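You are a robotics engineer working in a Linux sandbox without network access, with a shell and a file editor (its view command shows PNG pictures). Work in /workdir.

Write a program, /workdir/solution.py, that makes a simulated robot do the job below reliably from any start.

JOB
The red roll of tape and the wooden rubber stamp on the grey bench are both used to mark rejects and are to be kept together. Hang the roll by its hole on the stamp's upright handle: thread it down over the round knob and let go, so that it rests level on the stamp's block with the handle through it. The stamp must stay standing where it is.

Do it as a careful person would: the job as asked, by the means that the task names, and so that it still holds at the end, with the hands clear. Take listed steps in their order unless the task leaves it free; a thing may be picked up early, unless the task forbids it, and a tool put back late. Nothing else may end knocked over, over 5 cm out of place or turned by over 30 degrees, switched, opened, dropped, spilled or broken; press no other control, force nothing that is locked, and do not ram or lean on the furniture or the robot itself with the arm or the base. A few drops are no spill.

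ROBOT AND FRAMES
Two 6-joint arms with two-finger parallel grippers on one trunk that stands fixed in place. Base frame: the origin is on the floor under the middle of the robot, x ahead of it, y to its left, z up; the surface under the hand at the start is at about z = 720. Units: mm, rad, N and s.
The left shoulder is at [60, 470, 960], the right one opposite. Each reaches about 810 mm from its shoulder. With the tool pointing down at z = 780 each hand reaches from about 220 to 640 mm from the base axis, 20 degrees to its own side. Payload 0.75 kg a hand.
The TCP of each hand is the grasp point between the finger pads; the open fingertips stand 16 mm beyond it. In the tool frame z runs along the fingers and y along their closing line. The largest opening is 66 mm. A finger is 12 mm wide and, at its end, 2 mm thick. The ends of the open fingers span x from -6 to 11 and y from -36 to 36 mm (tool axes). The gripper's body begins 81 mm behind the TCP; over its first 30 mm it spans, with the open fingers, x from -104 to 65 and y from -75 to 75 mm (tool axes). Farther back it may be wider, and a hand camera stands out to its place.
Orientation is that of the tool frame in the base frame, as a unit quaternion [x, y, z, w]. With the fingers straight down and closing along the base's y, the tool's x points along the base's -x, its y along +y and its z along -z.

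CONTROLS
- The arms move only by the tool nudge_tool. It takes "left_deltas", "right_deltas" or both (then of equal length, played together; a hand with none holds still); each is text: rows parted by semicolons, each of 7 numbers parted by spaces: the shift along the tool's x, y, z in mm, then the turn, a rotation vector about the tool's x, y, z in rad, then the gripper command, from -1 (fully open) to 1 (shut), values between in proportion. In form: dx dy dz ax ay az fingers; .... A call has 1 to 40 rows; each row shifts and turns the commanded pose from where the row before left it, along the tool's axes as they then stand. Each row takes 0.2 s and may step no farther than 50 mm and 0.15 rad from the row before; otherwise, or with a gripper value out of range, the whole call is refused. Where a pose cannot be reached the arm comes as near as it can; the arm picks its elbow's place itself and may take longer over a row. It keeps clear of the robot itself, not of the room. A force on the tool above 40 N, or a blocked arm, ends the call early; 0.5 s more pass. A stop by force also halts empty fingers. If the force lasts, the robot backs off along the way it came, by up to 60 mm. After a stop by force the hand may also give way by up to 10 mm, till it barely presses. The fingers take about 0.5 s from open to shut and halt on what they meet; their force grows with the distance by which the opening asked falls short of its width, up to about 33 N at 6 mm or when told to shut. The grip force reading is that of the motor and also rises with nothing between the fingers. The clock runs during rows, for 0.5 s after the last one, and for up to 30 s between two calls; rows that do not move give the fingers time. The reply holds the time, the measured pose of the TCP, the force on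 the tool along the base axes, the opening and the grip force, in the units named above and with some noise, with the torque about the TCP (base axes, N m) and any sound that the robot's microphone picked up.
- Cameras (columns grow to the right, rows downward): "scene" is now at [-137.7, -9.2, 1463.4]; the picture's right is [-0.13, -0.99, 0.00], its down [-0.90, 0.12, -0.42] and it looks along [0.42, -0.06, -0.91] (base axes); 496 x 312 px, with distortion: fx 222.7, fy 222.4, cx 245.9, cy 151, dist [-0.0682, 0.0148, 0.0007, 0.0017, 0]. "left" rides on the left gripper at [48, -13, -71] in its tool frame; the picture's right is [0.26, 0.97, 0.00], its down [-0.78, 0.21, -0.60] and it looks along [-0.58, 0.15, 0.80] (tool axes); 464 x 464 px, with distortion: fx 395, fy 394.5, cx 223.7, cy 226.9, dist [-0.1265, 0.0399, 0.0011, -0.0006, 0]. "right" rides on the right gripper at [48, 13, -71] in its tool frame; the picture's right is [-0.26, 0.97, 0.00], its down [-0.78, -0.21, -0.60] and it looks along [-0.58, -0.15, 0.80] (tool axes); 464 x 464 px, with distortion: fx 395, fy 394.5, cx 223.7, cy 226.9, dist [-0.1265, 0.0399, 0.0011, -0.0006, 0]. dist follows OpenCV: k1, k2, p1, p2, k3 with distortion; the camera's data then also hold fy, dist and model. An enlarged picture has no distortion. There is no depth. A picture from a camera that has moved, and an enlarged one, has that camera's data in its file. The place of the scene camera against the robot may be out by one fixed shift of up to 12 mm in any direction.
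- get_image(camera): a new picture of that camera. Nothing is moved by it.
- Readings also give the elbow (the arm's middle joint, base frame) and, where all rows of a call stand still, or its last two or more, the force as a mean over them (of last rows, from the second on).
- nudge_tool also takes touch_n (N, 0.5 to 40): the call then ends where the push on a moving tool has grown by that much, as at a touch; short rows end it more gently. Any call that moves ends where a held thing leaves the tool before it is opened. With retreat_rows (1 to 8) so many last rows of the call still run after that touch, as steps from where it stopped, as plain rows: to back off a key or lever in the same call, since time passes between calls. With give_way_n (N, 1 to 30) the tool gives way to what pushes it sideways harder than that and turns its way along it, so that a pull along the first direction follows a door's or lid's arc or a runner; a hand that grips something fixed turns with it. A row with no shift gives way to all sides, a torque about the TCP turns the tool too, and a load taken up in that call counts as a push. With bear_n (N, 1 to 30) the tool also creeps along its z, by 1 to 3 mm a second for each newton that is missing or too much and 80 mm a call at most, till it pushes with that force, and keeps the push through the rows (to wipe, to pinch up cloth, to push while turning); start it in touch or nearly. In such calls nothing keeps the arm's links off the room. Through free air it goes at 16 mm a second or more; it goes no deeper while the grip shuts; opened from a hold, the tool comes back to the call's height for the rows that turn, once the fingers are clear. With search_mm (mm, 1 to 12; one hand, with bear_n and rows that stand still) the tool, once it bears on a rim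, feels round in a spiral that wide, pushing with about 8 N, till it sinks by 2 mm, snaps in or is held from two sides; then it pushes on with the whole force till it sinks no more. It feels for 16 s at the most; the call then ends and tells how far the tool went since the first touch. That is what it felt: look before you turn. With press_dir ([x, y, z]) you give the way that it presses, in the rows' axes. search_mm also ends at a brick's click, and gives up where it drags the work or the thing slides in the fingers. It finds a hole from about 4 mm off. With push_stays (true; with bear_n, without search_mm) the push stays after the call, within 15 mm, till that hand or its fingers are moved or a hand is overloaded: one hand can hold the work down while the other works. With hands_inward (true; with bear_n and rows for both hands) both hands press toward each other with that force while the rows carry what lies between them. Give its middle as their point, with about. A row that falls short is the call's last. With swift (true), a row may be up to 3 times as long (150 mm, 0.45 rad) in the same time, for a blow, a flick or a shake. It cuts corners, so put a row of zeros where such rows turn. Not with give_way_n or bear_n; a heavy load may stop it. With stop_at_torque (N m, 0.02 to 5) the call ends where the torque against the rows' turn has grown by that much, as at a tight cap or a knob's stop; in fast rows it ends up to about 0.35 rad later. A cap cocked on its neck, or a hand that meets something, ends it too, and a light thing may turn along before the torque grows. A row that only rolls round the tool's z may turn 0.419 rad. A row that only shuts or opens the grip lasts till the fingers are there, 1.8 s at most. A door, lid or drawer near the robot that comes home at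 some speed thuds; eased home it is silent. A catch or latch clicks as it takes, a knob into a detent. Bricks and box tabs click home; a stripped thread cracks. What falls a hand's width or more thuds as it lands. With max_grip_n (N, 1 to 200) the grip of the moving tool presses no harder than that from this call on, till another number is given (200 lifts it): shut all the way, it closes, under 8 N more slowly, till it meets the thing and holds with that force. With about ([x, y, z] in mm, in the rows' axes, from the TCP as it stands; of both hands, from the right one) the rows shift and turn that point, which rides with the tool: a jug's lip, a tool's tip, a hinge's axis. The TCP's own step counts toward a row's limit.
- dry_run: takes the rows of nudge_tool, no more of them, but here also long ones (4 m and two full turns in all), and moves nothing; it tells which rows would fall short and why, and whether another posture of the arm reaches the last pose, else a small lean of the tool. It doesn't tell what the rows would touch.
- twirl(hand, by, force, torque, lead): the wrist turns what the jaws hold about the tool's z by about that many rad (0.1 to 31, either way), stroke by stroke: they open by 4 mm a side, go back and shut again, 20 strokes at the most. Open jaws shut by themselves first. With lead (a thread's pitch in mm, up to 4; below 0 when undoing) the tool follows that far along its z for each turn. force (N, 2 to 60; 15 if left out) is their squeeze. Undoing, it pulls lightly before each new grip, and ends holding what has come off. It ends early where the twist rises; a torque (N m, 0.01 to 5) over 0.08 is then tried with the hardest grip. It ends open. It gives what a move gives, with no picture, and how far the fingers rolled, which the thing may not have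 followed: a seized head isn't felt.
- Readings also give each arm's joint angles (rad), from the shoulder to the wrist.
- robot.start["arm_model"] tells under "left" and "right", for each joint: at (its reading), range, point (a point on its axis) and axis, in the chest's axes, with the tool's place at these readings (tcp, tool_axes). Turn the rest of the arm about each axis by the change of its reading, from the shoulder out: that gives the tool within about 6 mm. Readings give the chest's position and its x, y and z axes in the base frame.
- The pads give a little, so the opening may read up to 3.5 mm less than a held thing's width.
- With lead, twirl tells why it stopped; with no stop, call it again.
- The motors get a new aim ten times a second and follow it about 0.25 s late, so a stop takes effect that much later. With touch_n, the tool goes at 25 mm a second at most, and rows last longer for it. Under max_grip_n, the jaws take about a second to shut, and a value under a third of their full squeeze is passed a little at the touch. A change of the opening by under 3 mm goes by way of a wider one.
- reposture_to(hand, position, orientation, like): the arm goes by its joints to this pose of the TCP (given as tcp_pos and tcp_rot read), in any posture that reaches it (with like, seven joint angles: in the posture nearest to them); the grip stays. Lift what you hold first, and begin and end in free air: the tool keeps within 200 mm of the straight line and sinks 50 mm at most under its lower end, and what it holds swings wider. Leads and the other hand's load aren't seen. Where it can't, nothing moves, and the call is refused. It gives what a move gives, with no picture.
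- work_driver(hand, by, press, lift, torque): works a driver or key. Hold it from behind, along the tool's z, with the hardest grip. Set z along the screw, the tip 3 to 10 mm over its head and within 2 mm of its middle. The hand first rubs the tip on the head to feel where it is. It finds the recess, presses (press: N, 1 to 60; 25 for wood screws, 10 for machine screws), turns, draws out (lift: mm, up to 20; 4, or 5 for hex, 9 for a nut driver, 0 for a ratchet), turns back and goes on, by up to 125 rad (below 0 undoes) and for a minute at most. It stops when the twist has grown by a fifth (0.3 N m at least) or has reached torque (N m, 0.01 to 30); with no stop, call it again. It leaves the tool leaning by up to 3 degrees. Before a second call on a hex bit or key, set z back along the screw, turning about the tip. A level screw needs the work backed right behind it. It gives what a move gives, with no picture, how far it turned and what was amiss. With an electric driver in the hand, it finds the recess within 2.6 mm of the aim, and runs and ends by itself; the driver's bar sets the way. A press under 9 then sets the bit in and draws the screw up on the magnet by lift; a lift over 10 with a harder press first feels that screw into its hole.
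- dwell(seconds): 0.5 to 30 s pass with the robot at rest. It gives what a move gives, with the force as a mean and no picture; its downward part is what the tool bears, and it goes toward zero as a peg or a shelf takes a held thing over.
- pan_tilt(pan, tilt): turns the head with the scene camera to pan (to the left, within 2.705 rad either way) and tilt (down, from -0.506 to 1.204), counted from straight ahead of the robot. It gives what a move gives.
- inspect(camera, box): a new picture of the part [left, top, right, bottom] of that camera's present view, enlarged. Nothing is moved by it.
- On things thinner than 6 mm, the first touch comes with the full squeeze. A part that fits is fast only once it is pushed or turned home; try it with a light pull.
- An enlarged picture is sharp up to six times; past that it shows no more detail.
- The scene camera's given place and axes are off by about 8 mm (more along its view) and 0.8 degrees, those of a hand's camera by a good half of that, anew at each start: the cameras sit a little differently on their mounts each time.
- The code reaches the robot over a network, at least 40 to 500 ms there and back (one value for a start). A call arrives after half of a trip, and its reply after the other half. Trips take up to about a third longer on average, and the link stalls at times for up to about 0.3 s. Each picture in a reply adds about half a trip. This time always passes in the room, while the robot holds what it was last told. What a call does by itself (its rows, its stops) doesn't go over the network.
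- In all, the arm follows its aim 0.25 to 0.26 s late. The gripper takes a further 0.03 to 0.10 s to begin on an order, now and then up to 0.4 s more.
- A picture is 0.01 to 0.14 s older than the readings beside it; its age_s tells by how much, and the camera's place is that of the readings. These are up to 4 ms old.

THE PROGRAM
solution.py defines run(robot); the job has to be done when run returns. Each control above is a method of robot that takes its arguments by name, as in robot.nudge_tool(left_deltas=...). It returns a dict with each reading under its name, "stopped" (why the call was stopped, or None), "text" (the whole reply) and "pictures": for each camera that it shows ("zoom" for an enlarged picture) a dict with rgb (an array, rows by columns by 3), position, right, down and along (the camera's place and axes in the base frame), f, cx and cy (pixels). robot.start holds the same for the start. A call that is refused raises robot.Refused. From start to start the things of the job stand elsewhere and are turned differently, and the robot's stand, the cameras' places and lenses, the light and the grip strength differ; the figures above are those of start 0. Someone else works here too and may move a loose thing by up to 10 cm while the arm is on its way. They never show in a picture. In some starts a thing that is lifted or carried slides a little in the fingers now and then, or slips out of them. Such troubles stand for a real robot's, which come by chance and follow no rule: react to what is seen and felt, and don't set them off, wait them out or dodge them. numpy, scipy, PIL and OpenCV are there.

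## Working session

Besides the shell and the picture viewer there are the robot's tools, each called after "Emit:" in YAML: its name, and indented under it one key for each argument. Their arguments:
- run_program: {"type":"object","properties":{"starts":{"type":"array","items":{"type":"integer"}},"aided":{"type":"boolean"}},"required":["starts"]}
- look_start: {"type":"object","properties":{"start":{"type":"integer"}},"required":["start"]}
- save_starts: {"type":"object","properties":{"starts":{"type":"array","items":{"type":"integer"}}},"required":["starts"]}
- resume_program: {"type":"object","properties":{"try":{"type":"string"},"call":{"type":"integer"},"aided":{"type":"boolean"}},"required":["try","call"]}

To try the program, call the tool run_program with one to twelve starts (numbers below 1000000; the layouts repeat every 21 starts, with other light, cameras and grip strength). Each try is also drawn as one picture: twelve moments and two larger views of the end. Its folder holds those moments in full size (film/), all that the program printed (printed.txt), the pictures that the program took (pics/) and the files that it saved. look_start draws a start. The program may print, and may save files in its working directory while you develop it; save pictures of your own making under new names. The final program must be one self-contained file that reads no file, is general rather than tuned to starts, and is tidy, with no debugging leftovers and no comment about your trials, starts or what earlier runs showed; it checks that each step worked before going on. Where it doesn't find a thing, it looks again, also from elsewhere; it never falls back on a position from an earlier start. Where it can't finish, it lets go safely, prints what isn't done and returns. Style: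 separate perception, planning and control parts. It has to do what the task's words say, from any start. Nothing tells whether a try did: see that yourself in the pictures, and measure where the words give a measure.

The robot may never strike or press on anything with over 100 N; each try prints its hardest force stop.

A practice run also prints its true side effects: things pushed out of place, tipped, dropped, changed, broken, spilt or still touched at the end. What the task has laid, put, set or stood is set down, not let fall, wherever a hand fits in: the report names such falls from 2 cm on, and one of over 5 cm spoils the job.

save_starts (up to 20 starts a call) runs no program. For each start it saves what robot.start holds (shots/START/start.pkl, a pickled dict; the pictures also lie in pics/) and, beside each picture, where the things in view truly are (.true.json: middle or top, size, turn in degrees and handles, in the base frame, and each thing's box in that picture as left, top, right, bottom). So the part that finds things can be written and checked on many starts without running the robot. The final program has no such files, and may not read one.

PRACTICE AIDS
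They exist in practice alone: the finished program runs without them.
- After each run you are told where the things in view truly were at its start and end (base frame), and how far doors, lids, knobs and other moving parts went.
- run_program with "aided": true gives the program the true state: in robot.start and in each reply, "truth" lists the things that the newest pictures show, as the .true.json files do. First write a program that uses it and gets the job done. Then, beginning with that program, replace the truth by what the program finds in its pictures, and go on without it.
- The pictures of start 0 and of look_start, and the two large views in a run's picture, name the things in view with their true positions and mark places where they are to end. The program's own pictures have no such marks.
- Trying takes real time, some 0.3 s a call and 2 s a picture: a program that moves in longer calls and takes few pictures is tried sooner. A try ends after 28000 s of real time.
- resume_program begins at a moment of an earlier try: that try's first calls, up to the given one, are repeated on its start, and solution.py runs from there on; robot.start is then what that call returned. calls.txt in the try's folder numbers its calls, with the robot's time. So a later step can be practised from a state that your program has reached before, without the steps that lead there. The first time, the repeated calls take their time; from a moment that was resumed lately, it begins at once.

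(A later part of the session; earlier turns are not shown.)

Emit:
run_program:
  starts: [122,123,124,125,126,127,128,129,130,131,132,133]

```text
start 122: the program ran to its end; ended at 171 s after 116 calls; force stops 0; side effects: none; picture: runs/031_start122/film.png
truly, at the start (base frame, mm): roll of marking tape middle [437.0, -169.0, 729.0], turned -3.0 degrees; rubber stamp middle [359.0, 150.0, 759.0], turned 114.0 degrees; lid middle [660.0, 210.0, 930.0], turned -70.0 degrees; small white cup middle [560.0, 50.0, 759.0], turned -90.0 degrees; water bottle middle [660.0, 210.0, 826.0], turned -70.0 degrees; aluminium plate middle [550.0, 320.0, 721.0], turned -96.0 degrees
truly, at the end (base frame, mm): roll of marking tape middle [362.0, 150.0, 746.0], turned -117.0 degrees; rubber stamp middle [359.0, 150.0, 759.0], turned 114.0 degrees; flash button middle [542.0, -390.0, 772.0], slid to -0.0 (shut 0.0, open 4.0); test button middle [542.0, -340.0, 772.0], slid to -0.0 (shut 0.0, open 4.0); inspect button middle [600.0, 470.0, 787.0], slid to -0.0 (shut 0.0, open 4.0); aluminium plate middle [550.0, 320.0, 721.0], turned -96.0 degrees; lid middle [660.0, 210.0, 930.0], turned -70.0 degrees; tester lid clamp middle [621.0, -518.0, 817.0], turned to 90.0 degrees (shut 0.0, open 90.0); circuit board middle [560.0, -170.0, 729.0], turned -86.0 degrees; tester lid middle [678.0, -420.0, 800.0], turned to -0.0 degrees (shut 0.0, open 100.0); reset button middle [680.0, 445.0, 787.0], slid to -0.0 (shut 0.0, open 4.0); water bottle middle [660.0, 210.0, 826.0], turned -70.0 degrees; aluminium plate middle [650.0, 340.0, 721.0], turned -82.0 degrees; sprung pin bed middle [680.0, -420.0, 768.0], slid to -0.0 (shut 0.0, open 1.0); hex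 key middle [635.0, -210.0, 722.0], turned -85.0 degrees
truly, parts that move: inspect button slides from 0 (shut) to 4 (open) mm: -0 at the start, -0 to -0 on the way, -0 at the end; engrave button slides from 0 (shut) to 4 (open) mm: -0 at the start, -0 to -0 on the way, -0 at the end; reset button slides from 0 (shut) to 4 (open) mm: -0 at the start, -0 to -0 on the way, -0 at the end; main switch turns from 0 (shut) to 90 (open) degrees: 0 at the start, 0 to 0 on the way, 0 at the end; flash button slides from 0 (shut) to 4 (open) mm: -0 at the start, -0 to -0 on the way, -0 at the end; test button slides from 0 (shut) to 4 (open) mm: -0 at the start, -0 to -0 on the way, -0 at the end; tester lid clamp turns from 0 (shut) to 90 (open) degrees: 90 at the start, 90 to 90 on the way, 90 at the end; tester lid turns from 0 (shut) to 100 (open) degrees: -0 at the start, -0 to -0 on the way, -0 at the end
Setback: the roll has moved.
Done: the roll rests level on the stamp's block, with the handle through it.

start 123: the program ran to its end; ended at 97 s after 58 calls; force stops 0; side effects: none; picture: runs/031_start123/film.png
truly, at the start (base frame, mm): roll of marking tape middle [299.0, -46.0, 729.0], turned 136.0 degrees; rubber stamp middle [436.0, 6.0, 759.0], turned -93.0 degrees; lid middle [580.0, 260.0, 930.0], turned -70.0 degrees; small white cup middle [480.0, 100.0, 759.0], turned -90.0 degrees; water bottle middle [580.0, 260.0, 826.0], turned -70.0 degrees; battery pack middle [520.0, 0.0, 731.0], turned -80.0 degrees; aluminium plate middle [470.0, 370.0, 721.0], turned -96.0 degrees; circuit board middle [480.0, -120.0, 729.0], turned -86.0 degrees
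truly, at the end (base frame, mm): roll of marking tape middle [438.0, 3.0, 746.0], turned 176.0 degrees; rubber stamp middle [436.0, 6.0, 759.0], turned -93.0 degrees; lid middle [580.0, 260.0, 930.0], turned -70.0 degrees; aluminium plate middle [470.0, 370.0, 721.0], turned -96.0 degrees; flash button middle [542.0, -340.0, 772.0], slid to -0.0 (shut 0.0, open 4.0); test button middle [542.0, -290.0, 772.0], slid to -0.0 (shut 0.0, open 4.0); water bottle middle [580.0, 260.0, 826.0], turned -70.0 degrees; tester lid clamp middle [621.0, -468.0, 817.0], turned to 90.0 degrees (shut 0.0, open 90.0); aluminium plate middle [570.0, 390.0, 721.0], turned -82.0 degrees; inspect button middle [600.0, 520.0, 787.0], slid to -0.0 (shut 0.0, open 4.0); circuit board middle [480.0, -120.0, 729.0], turned -86.0 degrees; small white cup middle [480.0, 100.0, 759.0], turned -90.0 degrees; tester lid middle [678.0, -370.0, 800.0], turned to -0.0 degrees (shut 0.0, open 100.0); hex key middle [555.0, -160.0, 722.0], turned -85.0 degrees; engrave button middle [600.0, 600.0, 787.0], slid to -0.0 (shut 0.0, open 4.0); sprung pin bed middle [680.0, -370.0, 768.0], slid to -0.0 (shut 0.0, open 1.0)
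truly, parts that move: inspect button slides from 0 (shut) to 4 (open) mm: -0 at the start, -0 to -0 on the way, -0 at the end; engrave button slides from 0 (shut) to 4 (open) mm: -0 at the start, -0 to -0 on the way, -0 at the end; reset button slides from 0 (shut) to 4 (open) mm: -0 at the start, -0 to -0 on the way, -0 at the end; flash button slides from 0 (shut) to 4 (open) mm: -0 at the start, -0 to -0 on the way, -0 at the end; test button slides from 0 (shut) to 4 (open) mm: -0 at the start, -0 to -0 on the way, -0 at the end; tester lid clamp turns from 0 (shut) to 90 (open) degrees: 90 at the start, 90 to 90 on the way, 90 at the end; tester lid turns from 0 (shut) to 100 (open) degrees: -0 at the start, -0 to -0 on the way, -0 at the end; sprung pin bed slides from 0 (shut) to 1 (open) mm: -0 at the start, -0 to -0 on the way, -0 at the end
Done: the roll rests level on the stamp's block, with the handle through it.

start 124: the program ran to its end; ended at 108 s after 58 calls; force stops 0; side effects: none; picture: runs/031_start124/film.png
truly, at the start (base frame, mm): roll of marking tape middle [369.0, -122.0, 729.0], turned 40.0 degrees; rubber stamp middle [423.0, 67.0, 759.0], turned 164.0 degrees; lid middle [707.0, 110.0, 930.0], turned -70.0 degrees; small white cup middle [607.0, -50.0, 759.0], turned -90.0 degrees; aluminium plate middle [597.0, 220.0, 721.0], turned -96.0 degrees; water bottle middle [707.0, 110.0, 826.0], turned -70.0 degrees; circuit board middle [607.0, -270.0, 729.0], turned -86.0 degrees
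truly, at the end (base frame, mm): roll of marking tape middle [425.0, 69.0, 746.0], turned 92.0 degrees; rubber stamp middle [423.0, 68.0, 759.0], turned 164.0 degrees; test button middle [592.0, -440.0, 772.0], slid to -0.0 (shut 0.0, open 4.0); flash button middle [592.0, -490.0, 772.0], slid to -0.0 (shut 0.0, open 4.0); inspect button middle [650.0, 370.0, 787.0], slid to -0.0 (shut 0.0, open 4.0); engrave button middle [650.0, 450.0, 787.0], slid to -0.0 (shut 0.0, open 4.0); circuit board middle [607.0, -270.0, 729.0], turned -86.0 degrees; aluminium plate middle [597.0, 220.0, 721.0], turned -96.0 degrees; main switch middle [650.0, 550.0, 791.0], turned to 0.0 degrees (shut 0.0, open 90.0); hex key middle [682.0, -310.0, 722.0], turned -85.0 degrees
truly, parts that move: inspect button slides from 0 (shut) to 4 (open) mm: -0 at the start, -0 to -0 on the way, -0 at the end; engrave button slides from 0 (shut) to 4 (open) mm: -0 at the start, -0 to -0 on the way, -0 at the end; main switch turns from 0 (shut) to 90 (open) degrees: 0 at the start, 0 to 0 on the way, 0 at the end; test button slides from 0 (shut) to 4 (open) mm: -0 at the start, -0 to -0 on the way, -0 at the end; flash button slides from 0 (shut) to 4 (open) mm: -0 at the start, -0 to -0 on the way, -0 at the end; reset button slides from 0 (shut) to 4 (open) mm: -0 at the start, -0 to -0 on the way, -0 at the end
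Done: the roll rests level on the stamp's block, with the handle through it.

start 125: the program ran to its end; ended at 85 s after 64 calls; force stops 0; side effects: none; picture: runs/031_start125/film.png
truly, at the start (base frame, mm): roll of marking tape middle [295.0, -200.0, 729.0], turned -67.0 degrees; rubber stamp middle [416.0, 88.0, 759.0], turned -73.0 degrees; circuit board middle [493.0, -170.0, 729.0], turned -86.0 degrees; test button middle [542.0, -340.0, 772.0], slid to -0.0 (shut 0.0, open 4.0); lid middle [593.0, 210.0, 930.0], turned -70.0 degrees; flash button middle [542.0, -390.0, 772.0], slid to -0.0 (shut 0.0, open 4.0); hex key middle [568.0, -210.0, 722.0], turned -85.0 degrees; small white cup middle [493.0, 50.0, 759.0], turned -90.0 degrees; battery pack middle [533.0, -50.0, 731.0], turned -80.0 degrees; water bottle middle [593.0, 210.0, 826.0], turned -70.0 degrees; tester lid middle [678.0, -420.0, 800.0], turned to -0.0 degrees (shut 0.0, open 100.0)
truly, at the end (base frame, mm): roll of marking tape middle [414.0, 83.0, 746.0], turned -88.0 degrees; rubber stamp middle [416.0, 88.0, 759.0], turned -73.0 degrees; flash button middle [542.0, -390.0, 772.0], slid to -0.0 (shut 0.0, open 4.0); test button middle [542.0, -340.0, 772.0], slid to -0.0 (shut 0.0, open 4.0); aluminium plate middle [483.0, 320.0, 721.0], turned -96.0 degrees; lid middle [593.0, 210.0, 930.0], turned -70.0 degrees; inspect button middle [600.0, 470.0, 787.0], slid to -0.0 (shut 0.0, open 4.0); water bottle middle [593.0, 210.0, 826.0], turned -70.0 degrees; tester lid clamp middle [621.0, -518.0, 817.0], turned to 90.0 degrees (shut 0.0, open 90.0); circuit board middle [493.0, -170.0, 729.0], turned -86.0 degrees; aluminium plate middle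 [583.0, 340.0, 721.0], turned -82.0 degrees; engrave button middle [600.0, 550.0, 787.0], slid to -0.0 (shut 0.0, open 4.0); hex key middle [568.0, -210.0, 722.0], turned -85.0 degrees; tester lid middle [678.0, -420.0, 800.0], turned to -0.0 degrees (shut 0.0, open 100.0); reset button middle [680.0, 445.0, 787.0], slid to -0.0 (shut 0.0, open 4.0); sprung pin bed middle [680.0, -420.0, 768.0], slid to -0.0 (shut 0.0, open 1.0)
truly, parts that move: test button slides from 0 (shut) to 4 (open) mm: -0 at the start, -0 to -0 on the way, -0 at the end; flash button slides from 0 (shut) to 4 (open) mm: -0 at the start, -0 to -0 on the way, -0 at the end; tester lid turns from 0 (shut) to 100 (open) degrees: -0 at the start, -0 to -0 on the way, -0 at the end; inspect button slides from 0 (shut) to 4 (open) mm: -0 at the start, -0 to -0 on the way, -0 at the end; engrave button slides from 0 (shut) to 4 (open) mm: -0 at the start, -0 to -0 on the way, -0 at the end; reset button slides from 0 (shut) to 4 (open) mm: -0 at the start, -0 to -0 on the way, -0 at the end; main switch turns from 0 (shut) to 90 (open) degrees: 0 at the start, 0 to 0 on the way, 0 at the end; tester lid clamp turns from 0 (shut) to 90 (open) degrees: 90 at the start, 90 to 90 on the way, 90 at the end
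Done: the roll rests level on the stamp's block, with the handle through it.

start 126: the program ran to its end; ended at 81 s after 52 calls; force stops 0; side effects: none; picture: runs/031_start126/film.png
truly, at the start (base frame, mm): roll of marking tape middle [341.0, -238.0, 729.0], turned 152.0 degrees; rubber stamp middle [367.0, 25.0, 759.0], turned 157.0 degrees; small white cup middle [517.0, 0.0, 759.0], turned -90.0 degrees; flash button middle [492.0, -440.0, 772.0], slid to -0.0 (shut 0.0, open 4.0); test button middle [492.0, -390.0, 772.0], slid to -0.0 (shut 0.0, open 4.0); lid middle [617.0, 160.0, 930.0], turned -70.0 degrees; tester lid clamp middle [571.0, -568.0, 817.0], turned to 90.0 degrees (shut 0.0, open 90.0); tester lid middle [628.0, -470.0, 800.0], turned to -0.0 degrees (shut 0.0, open 100.0); battery pack middle [557.0, -100.0, 731.0], turned -80.0 degrees; water bottle middle [617.0, 160.0, 826.0], turned -70.0 degrees; sprung pin bed middle [630.0, -470.0, 768.0], slid to -0.0 (shut 0.0, open 1.0); circuit board middle [517.0, -220.0, 729.0], turned -86.0 degrees; hex key middle [592.0, -260.0, 722.0], turned -85.0 degrees; aluminium plate middle [507.0, 270.0, 721.0], turned -96.0 degrees; battery pack middle [687.0, -35.0, 731.0], turned -95.0 degrees
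truly, at the end (base frame, mm): roll of marking tape middle [366.0, 23.0, 746.0], turned 176.0 degrees; rubber stamp middle [367.0, 25.0, 759.0], turned 157.0 degrees; test button middle [492.0, -390.0, 772.0], slid to -0.0 (shut 0.0, open 4.0); flash button middle [492.0, -440.0, 772.0], slid to -0.0 (shut 0.0, open 4.0); inspect button middle [550.0, 420.0, 787.0], slid to -0.0 (shut 0.0, open 4.0); aluminium plate middle [507.0, 270.0, 721.0], turned -96.0 degrees; circuit board middle [517.0, -220.0, 729.0], turned -86.0 degrees; tester lid clamp middle [571.0, -568.0, 817.0], turned to 90.0 degrees (shut 0.0, open 90.0); reset button middle [630.0, 395.0, 787.0], slid to -0.0 (shut 0.0, open 4.0); lid middle [617.0, 160.0, 930.0], turned -70.0 degrees; tester lid middle [628.0, -470.0, 800.0], turned to -0.0 degrees (shut 0.0, open 100.0); main switch middle [550.0, 600.0, 791.0], turned to 0.0 degrees (shut 0.0, open 90.0); hex key middle [592.0, -260.0, 722.0], turned -85.0 degrees; sprung pin bed middle [630.0, -470.0, 768.0], slid to -0.0 (shut 0.0, open 1.0); aluminium plate middle [607.0, 290.0, 721.0], turned -82.0 degrees; water bottle middle [617.0, 160.0, 826.0], turned -70.0 degrees
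truly, parts that move: flash button slides from 0 (shut) to 4 (open) mm: -0 at the start, -0 to -0 on the way, -0 at the end; test button slides from 0 (shut) to 4 (open) mm: -0 at the start, -0 to -0 on the way, -0 at the end; tester lid clamp turns from 0 (shut) to 90 (open) degrees: 90 at the start, 90 to 90 on the way, 90 at the end; tester lid turns from 0 (shut) to 100 (open) degrees: -0 at the start, -0 to -0 on the way, -0 at the end; sprung pin bed slides from 0 (shut) to 1 (open) mm: -0 at the start, -0 to -0 on the way, -0 at the end; reset button slides from 0 (shut) to 4 (open) mm: -0 at the start, -0 to -0 on the way, -0 at the end; inspect button slides from 0 (shut) to 4 (open) mm: -0 at the start, -0 to -0 on the way, -0 at the end; main switch turns from 0 (shut) to 90 (open) degrees: 0 at the start, 0 to 0 on the way, 0 at the end
Done: the roll rests level on the stamp's block, with the handle through it.

start 127: the program ran to its end; ended at 128 s after 68 calls; force stops 0; side effects: none; picture: runs/031_start127/film.png
truly, at the start (base frame, mm): roll of marking tape middle [326.0, -140.0, 729.0], turned -144.0 degrees; rubber stamp middle [314.0, -1.0, 759.0], turned -106.0 degrees; small white cup middle [514.0, 50.0, 759.0], turned -90.0 degrees; lid middle [614.0, 210.0, 930.0], turned -70.0 degrees; test button middle [492.0, -340.0, 772.0], slid to -0.0 (shut 0.0, open 4.0); water bottle middle [614.0, 210.0, 826.0], turned -70.0 degrees; battery pack middle [554.0, -50.0, 731.0], turned -80.0 degrees; flash button middle [492.0, -390.0, 772.0], slid to -0.0 (shut 0.0, open 4.0); circuit board middle [514.0, -170.0, 729.0], turned -86.0 degrees; aluminium plate middle [504.0, 320.0, 721.0], turned -96.0 degrees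; hex key middle [589.0, -210.0, 722.0], turned -85.0 degrees; tester lid middle [628.0, -420.0, 800.0], turned to -0.0 degrees (shut 0.0, open 100.0); battery pack middle [684.0, 15.0, 731.0], turned -95.0 degrees; tester lid clamp middle [571.0, -518.0, 817.0], turned to 90.0 degrees (shut 0.0, open 90.0); sprung pin bed middle [630.0, -420.0, 768.0], slid to -0.0 (shut 0.0, open 1.0); aluminium plate middle [604.0, 340.0, 721.0], turned -82.0 degrees
truly, at the end (base frame, mm): roll of marking tape middle [316.0, -1.0, 746.0], turned -24.0 degrees; rubber stamp middle [314.0, -1.0, 759.0], turned -106.0 degrees; flash button middle [492.0, -390.0, 772.0], slid to -0.0 (shut 0.0, open 4.0); test button middle [492.0, -340.0, 772.0], slid to -0.0 (shut 0.0, open 4.0); inspect button middle [550.0, 470.0, 787.0], slid to -0.0 (shut 0.0, open 4.0); aluminium plate middle [504.0, 320.0, 721.0], turned -96.0 degrees; tester lid clamp middle [571.0, -518.0, 817.0], turned to 90.0 degrees (shut 0.0, open 90.0); lid middle [614.0, 210.0, 930.0], turned -70.0 degrees; engrave button middle [550.0, 550.0, 787.0], slid to -0.0 (shut 0.0, open 4.0); tester lid middle [628.0, -420.0, 800.0], turned to -0.0 degrees (shut 0.0, open 100.0); reset button middle [630.0, 445.0, 787.0], slid to -0.0 (shut 0.0, open 4.0); sprung pin bed middle [630.0, -420.0, 768.0], slid to -0.0 (shut 0.0, open 1.0); circuit board middle [514.0, -170.0, 729.0], turned -86.0 degrees; water bottle middle [614.0, 210.0, 826.0], turned -70.0 degrees; aluminium plate middle [604.0, 340.0, 721.0], turned -82.0 degrees; hex key middle [589.0, -210.0, 722.0], turned -85.0 degrees
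truly, parts that move: test button slides from 0 (shut) to 4 (open) mm: -0 at the start, -0 to -0 on the way, -0 at the end; flash button slides from 0 (shut) to 4 (open) mm: -0 at the start, -0 to -0 on the way, -0 at the end; tester lid turns from 0 (shut) to 100 (open) degrees: -0 at the start, -0 to -0 on the way, -0 at the end; tester lid clamp turns from 0 (shut) to 90 (open) degrees: 90 at the start, 90 to 90 on the way, 90 at the end; sprung pin bed slides from 0 (shut) to 1 (open) mm: -0 at the start, -0 to -0 on the way, -0 at the end; inspect button slides from 0 (shut) to 4 (open) mm: -0 at the start, -0 to -0 on the way, -0 at the end; engrave button slides from 0 (shut) to 4 (open) mm: -0 at the start, -0 to -0 on the way, -0 at the end; reset button slides from 0 (shut) to 4 (open) mm: -0 at the start, -0 to -0 on the way, -0 at the end
Setback: the roll has moved.
Done: the roll rests level on the stamp's block, with the handle through it.

start 128: the program ran to its end; ended at 78 s after 52 calls; force stops 0; side effects: none; picture: runs/031_start128/film.png
truly, at the start (base frame, mm): roll of marking tape middle [373.0, -54.0, 729.0], turned -114.0 degrees; rubber stamp middle [396.0, 122.0, 759.0], turned -27.0 degrees; small white cup middle [480.0, 18.0, 759.0], turned -90.0 degrees; battery pack middle [520.0, -82.0, 731.0], turned -80.0 degrees; lid middle [580.0, 178.0, 930.0], turned -70.0 degrees; circuit board middle [480.0, -202.0, 729.0], turned -86.0 degrees; test button middle [492.0, -340.0, 772.0], slid to -0.0 (shut 0.0, open 4.0); hex key middle [555.0, -242.0, 722.0], turned -85.0 degrees; water bottle middle [580.0, 178.0, 826.0], turned -70.0 degrees; battery pack middle [650.0, -17.0, 731.0], turned -95.0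 degrees; flash button middle [492.0, -390.0, 772.0], slid to -0.0 (shut 0.0, open 4.0); aluminium plate middle [470.0, 288.0, 721.0], turned -96.0 degrees
truly, at the end (base frame, mm): roll of marking tape middle [396.0, 121.0, 746.0], turned -79.0 degrees; rubber stamp middle [397.0, 123.0, 759.0], turned -29.0 degrees; flash button middle [492.0, -390.0, 772.0], slid to -0.0 (shut 0.0, open 4.0); test button middle [492.0, -340.0, 772.0], slid to -0.0 (shut 0.0, open 4.0); inspect button middle [550.0, 470.0, 787.0], slid to -0.0 (shut 0.0, open 4.0); aluminium plate middle [470.0, 288.0, 721.0], turned -96.0 degrees; lid middle [580.0, 178.0, 930.0], turned -70.0 degrees; tester lid clamp middle [571.0, -518.0, 817.0], turned to 90.0 degrees (shut 0.0, open 90.0); circuit board middle [480.0, -202.0, 729.0], turned -86.0 degrees; engrave button middle [550.0, 550.0, 787.0], slid to -0.0 (shut 0.0, open 4.0); tester lid middle [628.0, -420.0, 800.0], turned to -0.0 degrees (shut 0.0, open 100.0); hex key middle [555.0, -242.0, 722.0], turned -85.0 degrees; water bottle middle [580.0, 178.0, 826.0], turned -70.0 degrees; aluminium plate middle [570.0, 308.0, 721.0], turned -82.0 degrees; reset button middle [630.0, 445.0, 787.0], slid to -0.0 (shut 0.0, open 4.0); sprung pin bed middle [630.0, -420.0, 768.0], slid to -0.0 (shut 0.0, open 1.0)
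truly, parts that move: test button slides from 0 (shut) to 4 (open) mm: -0 at the start, -0 to -0 on the way, -0 at the end; flash button slides from 0 (shut) to 4 (open) mm: -0 at the start, -0 to -0 on the way, -0 at the end; inspect button slides from 0 (shut) to 4 (open) mm: -0 at the start, -0 to -0 on the way, -0 at the end; engrave button slides from 0 (shut) to 4 (open) mm: -0 at the start, -0 to -0 on the way, -0 at the end; reset button slides from 0 (shut) to 4 (open) mm: -0 at the start, -0 to -0 on the way, -0 at the end; main switch turns from 0 (shut) to 90 (open) degrees: 0 at the start, 0 to 0 on the way, 0 at the end; tester lid clamp turns from 0 (shut) to 90 (open) degrees: 90 at the start, 90 to 90 on the way, 90 at the end; tester lid turns from 0 (shut) to 100 (open) degrees: -0 at the start, -0 to -0 on the way, -0 at the end
Done: the roll rests level on the stamp's block, with the handle through it.

start 129: the program ran to its end; ended at 122 s after 87 calls; force stops 0; side effects: none; picture: runs/031_start129/film.png
truly, at the start (base frame, mm): roll of marking tape middle [343.0, -173.0, 729.0], turned -92.0 degrees; rubber stamp middle [357.0, 215.0, 759.0], turned -56.0 degrees; lid middle [621.0, 260.0, 930.0], turned -70.0 degrees; test button middle [492.0, -290.0, 772.0], slid to -0.0 (shut 0.0, open 4.0); circuit board middle [521.0, -120.0, 729.0], turned -86.0 degrees; small white cup middle [521.0, 100.0, 759.0], turned -90.0 degrees; flash button middle [492.0, -340.0, 772.0], slid to -0.0 (shut 0.0, open 4.0); battery pack middle [561.0, 0.0, 731.0], turned -80.0 degrees; hex key middle [596.0, -160.0, 722.0], turned -85.0 degrees; water bottle middle [621.0, 260.0, 826.0], turned -70.0 degrees; tester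 lid middle [628.0, -370.0, 800.0], turned to -0.0 degrees (shut 0.0, open 100.0); aluminium plate middle [511.0, 370.0, 721.0], turned -96.0 degrees
truly, at the end (base frame, mm): roll of marking tape middle [360.0, 214.0, 746.0], turned 163.0 degrees; rubber stamp middle [357.0, 215.0, 759.0], turned -56.0 degrees; flash button middle [492.0, -340.0, 772.0], slid to -0.0 (shut 0.0, open 4.0); test button middle [492.0, -290.0, 772.0], slid to -0.0 (shut 0.0, open 4.0); tester lid clamp middle [571.0, -468.0, 817.0], turned to 90.0 degrees (shut 0.0, open 90.0); lid middle [621.0, 260.0, 930.0], turned -70.0 degrees; aluminium plate middle [511.0, 370.0, 721.0], turned -96.0 degrees; tester lid middle [628.0, -370.0, 800.0], turned to -0.0 degrees (shut 0.0, open 100.0); water bottle middle [621.0, 260.0, 826.0], turned -70.0 degrees; reset button middle [630.0, 495.0, 787.0], slid to -0.0 (shut 0.0, open 4.0); sprung pin bed middle [630.0, -370.0, 768.0], slid to -0.0 (shut 0.0, open 1.0); aluminium plate middle [611.0, 390.0, 721.0], turned -82.0 degrees; small white cup middle [521.0, 100.0, 759.0], turned -90.0 degrees; circuit board middle [521.0, -120.0, 729.0], turned -86.0 degrees; hex key middle [596.0, -160.0, 722.0], turned -85.0 degrees; main switch middle [550.0, 700.0, 791.0], turned to 0.0 degrees (shut 0.0, open 90.0)
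truly, parts that move: test button slides from 0 (shut) to 4 (open) mm: -0 at the start, -0 to -0 on the way, -0 at the end; flash button slides from 0 (shut) to 4 (open) mm: -0 at the start, -0 to -0 on the way, -0 at the end; tester lid turns from 0 (shut) to 100 (open) degrees: -0 at the start, -0 to -0 on the way, -0 at the end; inspect button slides from 0 (shut) to 4 (open) mm: -0 at the start, -0 to -0 on the way, -0 at the end; engrave button slides from 0 (shut) to 4 (open) mm: -0 at the start, -0 to -0 on the way, -0 at the end; reset button slides from 0 (shut) to 4 (open) mm: -0 at the start, -0 to -0 on the way, -0 at the end; main switch turns from 0 (shut) to 90 (open) degrees: 0 at the start, 0 to 0 on the way, 0 at the end; tester lid clamp turns from 0 (shut) to 90 (open) degrees: 90 at the start, 90 to 90 on the way, 90 at the end
Done: the roll rests level on the stamp's block, with the handle through it.

start 130: the program ran to its end; ended at 146 s after 110 calls; force stops 0; side effects: none; picture: runs/031_start130/film.png
truly, at the start (base frame, mm): roll of marking tape middle [412.0, -255.0, 729.0], turned 168.0 degrees; rubber stamp middle [457.0, 82.0, 759.0], turned -31.0 degrees; lid middle [693.0, 160.0, 930.0], turned -70.0 degrees; small white cup middle [593.0, 0.0, 759.0], turned -90.0 degrees; circuit board middle [593.0, -220.0, 729.0], turned -86.0 degrees; test button middle [642.0, -390.0, 772.0], slid to -0.0 (shut 0.0, open 4.0); flash button middle [642.0, -440.0, 772.0], slid to -0.0 (shut 0.0, open 4.0); water bottle middle [693.0, 160.0, 826.0], turned -70.0 degrees; aluminium plate middle [583.0, 270.0, 721.0], turned -96.0 degrees; hex key middle [668.0, -260.0, 722.0], turned -85.0 degrees
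truly, at the end (base frame, mm): roll of marking tape middle [458.0, 87.0, 746.0], turned 142.0 degrees; rubber stamp middle [457.0, 82.0, 759.0], turned -31.0 degrees; aluminium plate middle [583.0, 270.0, 721.0], turned -96.0 degrees; test button middle [642.0, -390.0, 772.0], slid to -0.0 (shut 0.0, open 4.0); flash button middle [642.0, -440.0, 772.0], slid to -0.0 (shut 0.0, open 4.0); circuit board middle [593.0, -220.0, 729.0], turned -86.0 degrees; inspect button middle [700.0, 420.0, 787.0], slid to -0.0 (shut 0.0, open 4.0); lid middle [693.0, 160.0, 930.0], turned -70.0 degrees; engrave button middle [700.0, 500.0, 787.0], slid to -0.0 (shut 0.0, open 4.0); hex key middle [668.0, -260.0, 722.0], turned -85.0 degrees
truly, parts that move: test button slides from 0 (shut) to 4 (open) mm: -0 at the start, -0 to -0 on the way, -0 at the end; flash button slides from 0 (shut) to 4 (open) mm: -0 at the start, -0 to -0 on the way, -0 at the end; inspect button slides from 0 (shut) to 4 (open) mm: -0 at the start, -0 to -0 on the way, -0 at the end; engrave button slides from 0 (shut) to 4 (open) mm: -0 at the start, -0 to -0 on the way, -0 at the end; tester lid turns from 0 (shut) to 100 (open) degrees: -0 at the start, -0 to -0 on the way, -0 at the end; tester lid clamp turns from 0 (shut) to 90 (open) degrees: 90 at the start, 90 to 90 on the way, 90 at the end; sprung pin bed slides from 0 (shut) to 1 (open) mm: -0 at the start, -0 to -0 on the way, -0 at the end; reset button slides from 0 (shut) to 4 (open) mm: -0 at the start, -0 to -0 on the way, -0 at the end
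Setback: the roll has moved.
Done: the roll rests level on the stamp's block, with the handle through it.

start 131: the program ran to its end; ended at 84 s after 57 calls; force stops 0; side effects: none; picture: runs/031_start131/film.png
truly, at the start (base frame, mm): roll of marking tape middle [237.0, -131.0, 729.0], turned 17.0 degrees; rubber stamp middle [307.0, 89.0, 759.0], turned -119.0 degrees; lid middle [609.0, 210.0, 930.0], turned -70.0 degrees; small white cup middle [509.0, 50.0, 759.0], turned -90.0 degrees; water bottle middle [609.0, 210.0, 826.0], turned -70.0 degrees; aluminium plate middle [499.0, 320.0, 721.0], turned -96.0 degrees; battery pack middle [549.0, -50.0, 731.0], turned -80.0 degrees; test button middle [492.0, -340.0, 772.0], slid to -0.0 (shut 0.0, open 4.0); circuit board middle [509.0, -170.0, 729.0], turned -86.0 degrees; flash button middle [492.0, -390.0, 772.0], slid to -0.0 (shut 0.0, open 4.0)
truly, at the end (base frame, mm): roll of marking tape middle [308.0, 86.0, 746.0], turned -18.0 degrees; rubber stamp middle [307.0, 89.0, 759.0], turned -119.0 degrees; flash button middle [492.0, -390.0, 772.0], slid to -0.0 (shut 0.0, open 4.0); test button middle [492.0, -340.0, 772.0], slid to -0.0 (shut 0.0, open 4.0); inspect button middle [550.0, 470.0, 787.0], slid to -0.0 (shut 0.0, open 4.0); aluminium plate middle [499.0, 320.0, 721.0], turned -96.0 degrees; lid middle [609.0, 210.0, 930.0], turned -70.0 degrees; tester lid clamp middle [571.0, -518.0, 817.0], turned to 90.0 degrees (shut 0.0, open 90.0); engrave button middle [550.0, 550.0, 787.0], slid to -0.0 (shut 0.0, open 4.0); tester lid middle [628.0, -420.0, 800.0], turned to -0.0 degrees (shut 0.0, open 100.0); reset button middle [630.0, 445.0, 787.0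], slid to -0.0 (shut 0.0, open 4.0); water bottle middle [609.0, 210.0, 826.0], turned -70.0 degrees; circuit board middle [509.0, -170.0, 729.0], turned -86.0 degrees; sprung pin bed middle [630.0, -420.0, 768.0], slid to -0.0 (shut 0.0, open 1.0); aluminium plate middle [599.0, 340.0, 721.0], turned -82.0 degrees; hex key middle [584.0, -210.0, 722.0], turned -85.0 degrees
truly, parts that move: test button slides from 0 (shut) to 4 (open) mm: -0 at the start, -0 to -0 on the way, -0 at the end; flash button slides from 0 (shut) to 4 (open) mm: -0 at the start, -0 to -0 on the way, -0 at the end; inspect button slides from 0 (shut) to 4 (open) mm: -0 at the start, -0 to -0 on the way, -0 at the end; engrave button slides from 0 (shut) to 4 (open) mm: -0 at the start, -0 to -0 on the way, -0 at the end; reset button slides from 0 (shut) to 4 (open) mm: -0 at the start, -0 to -0 on the way, -0 at the end; main switch turns from 0 (shut) to 90 (open) degrees: 0 at the start, 0 to 0 on the way, 0 at the end; tester lid clamp turns from 0 (shut) to 90 (open) degrees: 90 at the start, 90 to 90 on the way, 90 at the end; tester lid turns from 0 (shut) to 100 (open) degrees: -0 at the start, -0 to -0 on the way, -0 at the end
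Done: the roll rests level on the stamp's block, with the handle through it.

start 132: the program ran to its end; ended at 77 s after 52 calls; force stops 0; side effects: none; picture: runs/031_start132/film.png
truly, at the start (base frame, mm): roll of marking tape middle [387.0, -22.0, 729.0], turned -63.0 degrees; rubber stamp middle [288.0, 145.0, 759.0], turned -73.0 degrees; circuit board middle [521.0, -120.0, 729.0], turned -86.0 degrees; test button middle [492.0, -290.0, 772.0], slid to -0.0 (shut 0.0, open 4.0); battery pack middle [561.0, 0.0, 731.0], turned -80.0 degrees; small white cup middle [521.0, 100.0, 759.0], turned -90.0 degrees; flash button middle [492.0, -340.0, 772.0], slid to -0.0 (shut 0.0, open 4.0); hex key middle [596.0, -160.0, 722.0], turned -85.0 degrees; lid middle [621.0, 260.0, 930.0], turned -70.0 degrees; tester lid middle [628.0, -370.0, 800.0], turned to -0.0 degrees (shut 0.0, open 100.0); water bottle middle [621.0, 260.0, 826.0], turned -70.0 degrees
truly, at the end (base frame, mm): roll of marking tape middle [288.0, 145.0, 746.0], turned 164.0 degrees; rubber stamp middle [288.0, 145.0, 759.0], turned -73.0 degrees; flash button middle [492.0, -340.0, 772.0], slid to -0.0 (shut 0.0, open 4.0); test button middle [492.0, -290.0, 772.0], slid to -0.0 (shut 0.0, open 4.0); tester lid clamp middle [571.0, -468.0, 817.0], turned to 90.0 degrees (shut 0.0, open 90.0); lid middle [621.0, 260.0, 930.0], turned -70.0 degrees; aluminium plate middle [511.0, 370.0, 721.0], turned -96.0 degrees; tester lid middle [628.0, -370.0, 800.0], turned to -0.0 degrees (shut 0.0, open 100.0); water bottle middle [621.0, 260.0, 826.0], turned -70.0 degrees; sprung pin bed middle [630.0, -370.0, 768.0], slid to -0.0 (shut 0.0, open 1.0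); aluminium plate middle [611.0, 390.0, 721.0], turned -82.0 degrees; small white cup middle [521.0, 100.0, 759.0], turned -90.0 degrees; circuit board middle [521.0, -120.0, 729.0], turned -86.0 degrees; hex key middle [596.0, -160.0, 722.0], turned -85.0 degrees; main switch middle [550.0, 700.0, 791.0], turned to 0.0 degrees (shut 0.0, open 90.0)
truly, parts that move: test button slides from 0 (shut) to 4 (open) mm: -0 at the start, -0 to -0 on the way, -0 at the end; flash button slides from 0 (shut) to 4 (open) mm: -0 at the start, -0 to -0 on the way, -0 at the end; tester lid turns from 0 (shut) to 100 (open) degrees: -0 at the start, -0 to -0 on the way, -0 at the end; inspect button slides from 0 (shut) to 4 (open) mm: -0 at the start, -0 to -0 on the way, -0 at the end; engrave button slides from 0 (shut) to 4 (open) mm: -0 at the start, -0 to -0 on the way, -0 at the end; reset button slides from 0 (shut) to 4 (open) mm: -0 at the start, -0 to -0 on the way, -0 at the end; main switch turns from 0 (shut) to 90 (open) degrees: 0 at the start, 0 to 0 on the way, 0 at the end; tester lid clamp turns from 0 (shut) to 90 (open) degrees: 90 at the start, 90 to 90 on the way, 90 at the end
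Done: the roll rests level on the stamp's block, with the handle through it.

start 133: the program ran to its end; ended at 85 s after 64 calls; force stops 0; side effects: none; picture: runs/031_start133/film.png
truly, at the start (base frame, mm): roll of marking tape middle [317.0, -187.0, 729.0], turned 126.0 degrees; rubber stamp middle [273.0, 80.0, 759.0], turned 1.0 degrees; lid middle [538.0, 210.0, 930.0], turned -70.0 degrees; small white cup middle [438.0, 50.0, 759.0], turned -90.0 degrees; water bottle middle [538.0, 210.0, 826.0], turned -70.0 degrees; battery pack middle [478.0, -50.0, 731.0], turned -80.0 degrees; test button middle [492.0, -340.0, 772.0], slid to -0.0 (shut 0.0, open 4.0); flash button middle [492.0, -390.0, 772.0], slid to -0.0 (shut 0.0, open 4.0); circuit board middle [438.0, -170.0, 729.0], turned -86.0 degrees; hex key middle [513.0, -210.0, 722.0], turned -85.0 degrees; battery pack middle [608.0, 15.0, 731.0], turned -95.0 degrees; tester lid middle [628.0, -420.0, 800.0], turned to -0.0 degrees (shut 0.0, open 100.0); aluminium plate middle [428.0, 320.0, 721.0], turned -96.0 degrees; tester lid clamp middle [571.0, -518.0, 817.0], turned to 90.0 degrees (shut 0.0, open 90.0); sprung pin bed middle [630.0, -420.0, 768.0], slid to -0.0 (shut 0.0, open 1.0); aluminium plate middle [528.0, 340.0, 721.0], turned -82.0 degrees
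truly, at the end (base frame, mm): roll of marking tape middle [274.0, 76.0, 746.0], turned -168.0 degrees; rubber stamp middle [273.0, 80.0, 759.0], turned 2.0 degrees; lid middle [538.0, 210.0, 930.0], turned -70.0 degrees; flash button middle [492.0, -390.0, 772.0], slid to -0.0 (shut 0.0, open 4.0); test button middle [492.0, -340.0, 772.0], slid to -0.0 (shut 0.0, open 4.0); aluminium plate middle [428.0, 320.0, 721.0], turned -96.0 degrees; inspect button middle [550.0, 470.0, 787.0], slid to -0.0 (shut 0.0, open 4.0); water bottle middle [538.0, 210.0, 826.0], turned -70.0 degrees; tester lid clamp middle [571.0, -518.0, 817.0], turned to 90.0 degrees (shut 0.0, open 90.0); aluminium plate middle [528.0, 340.0, 721.0], turned -82.0 degrees; engrave button middle [550.0, 550.0, 787.0], slid to -0.0 (shut 0.0, open 4.0); circuit board middle [438.0, -170.0, 729.0], turned -86.0 degrees; tester lid middle [628.0, -420.0, 800.0], turned to -0.0 degrees (shut 0.0, open 100.0); hex key middle [513.0, -210.0, 722.0], turned -85.0 degrees; reset button middle [630.0, 445.0, 787.0], slid to -0.0 (shut 0.0, open 4.0); sprung pin bed middle [630.0, -420.0, 768.0], slid to -0.0 (shut 0.0, open 1.0)
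truly, parts that move: test button slides from 0 (shut) to 4 (open) mm: -0 at the start, -0 to -0 on the way, -0 at the end; flash button slides from 0 (shut) to 4 (open) mm: -0 at the start, -0 to -0 on the way, -0 at the end; tester lid turns from 0 (shut) to 100 (open) degrees: -0 at the start, -0 to -0 on the way, -0 at the end; tester lid clamp turns from 0 (shut) to 90 (open) degrees: 90 at the start, 90 to 90 on the way, 90 at the end; sprung pin bed slides from 0 (shut) to 1 (open) mm: -0 at the start, -0 to -0 on the way, -0 at the end; kitchen scale tare button slides from 0 (shut) to 2 (open) mm: -0 at the start, -0 to -0 on the way, -0 at the end; inspect button slides from 0 (shut) to 4 (open) mm: -0 at the start, -0 to -0 on the way, -0 at the end; engrave button slides from 0 (shut) to 4 (open) mm: -0 at the start, -0 to -0 on the way, -0 at the end
Done: the roll rests level on the stamp's block, with the handle through it.
```

```bash
cd /workdir; python3 - <<'E'
from PIL import Image, ImageDraw
import glob
W=400
im=Image.new('RGB',(W*4,W*3))
for i,s in enumerate(range(122,134)):
    fs=sorted(glob.glob(f'runs/031_start{s}/pics/*.png'))
    p=Image.open(fs[-1]).convert('RGB').resize((W,W))
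    ImageDraw.Draw(p).text((5,5),str(s),fill=(0,0,255))
    im.paste(p,((i%4)*W,(i//4)*W))
im.save('pics/ends.png')
W=232
im=Image.new('RGB',(W*8,W*3))
for j,s in enumerate((122,127,130)):
    fs=[f for f in sorted(glob.glob(f'runs/031_start{s}/pics/*.png')) if ('left' in f or 'right' in f) and '/000_' not in f]
    for i,f in enumerate(fs[:8]):
        p=Image.open(f).convert('RGB').resize((W,W))
        ImageDraw.Draw(p).text((5,5),f'{s} {f.split("/")[-1]}',fill=(0,0,255))
        im.paste(p,(i*W,j*W))
im.save('pics/moved.png')
E
cmp solution.py runs/031_start122/solution.py && echo same
```

```text
same
```

View /workdir/pics/ends.png

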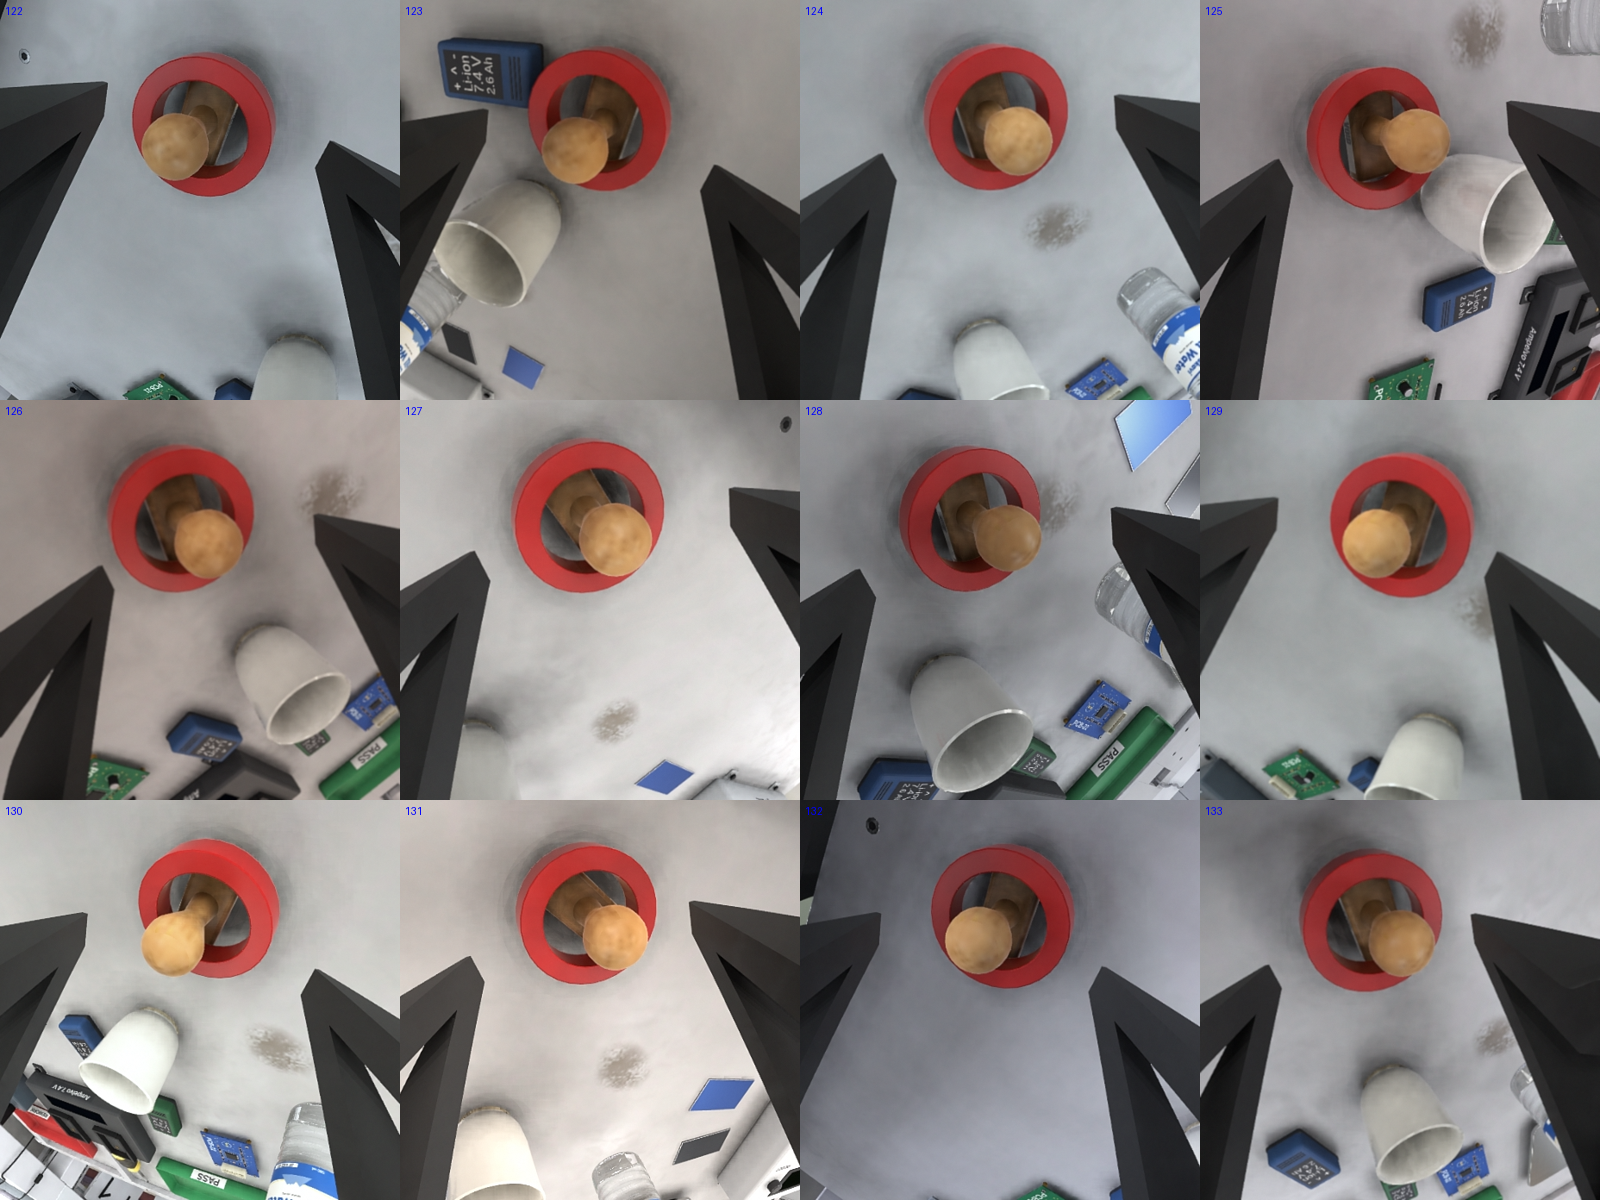

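View /workdir/pics/moved.png

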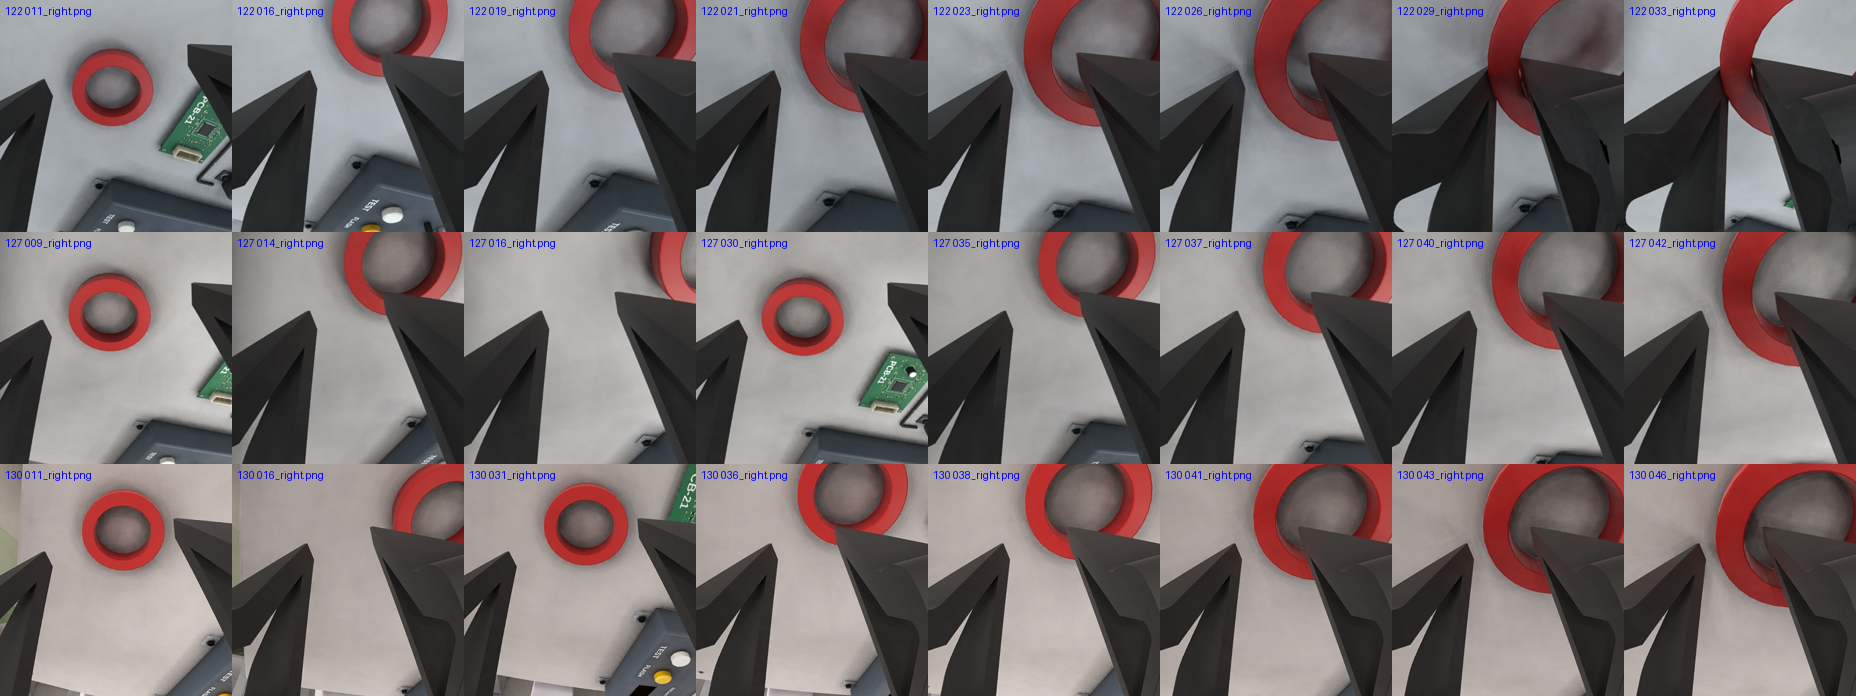

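```bash
cd /workdir; python3 - <<'E'
from PIL import Image, ImageDraw
import glob
W=232
fs=[f for f in sorted(glob.glob('runs/031_start122/pics/*.png')) if '/000_' not in f][9:25]
im=Image.new('RGB',(W*8,W*2))
for i,f in enumerate(fs):
    p=Image.open(f).convert('RGB'); p.thumbnail((W,W))
    ImageDraw.Draw(p).text((5,5),f.split("/")[-1],fill=(0,0,255))
    im.paste(p,((i%8)*W,(i//8)*W))
im.save('pics/moved2.png')
E
```

```text
(no output)
```

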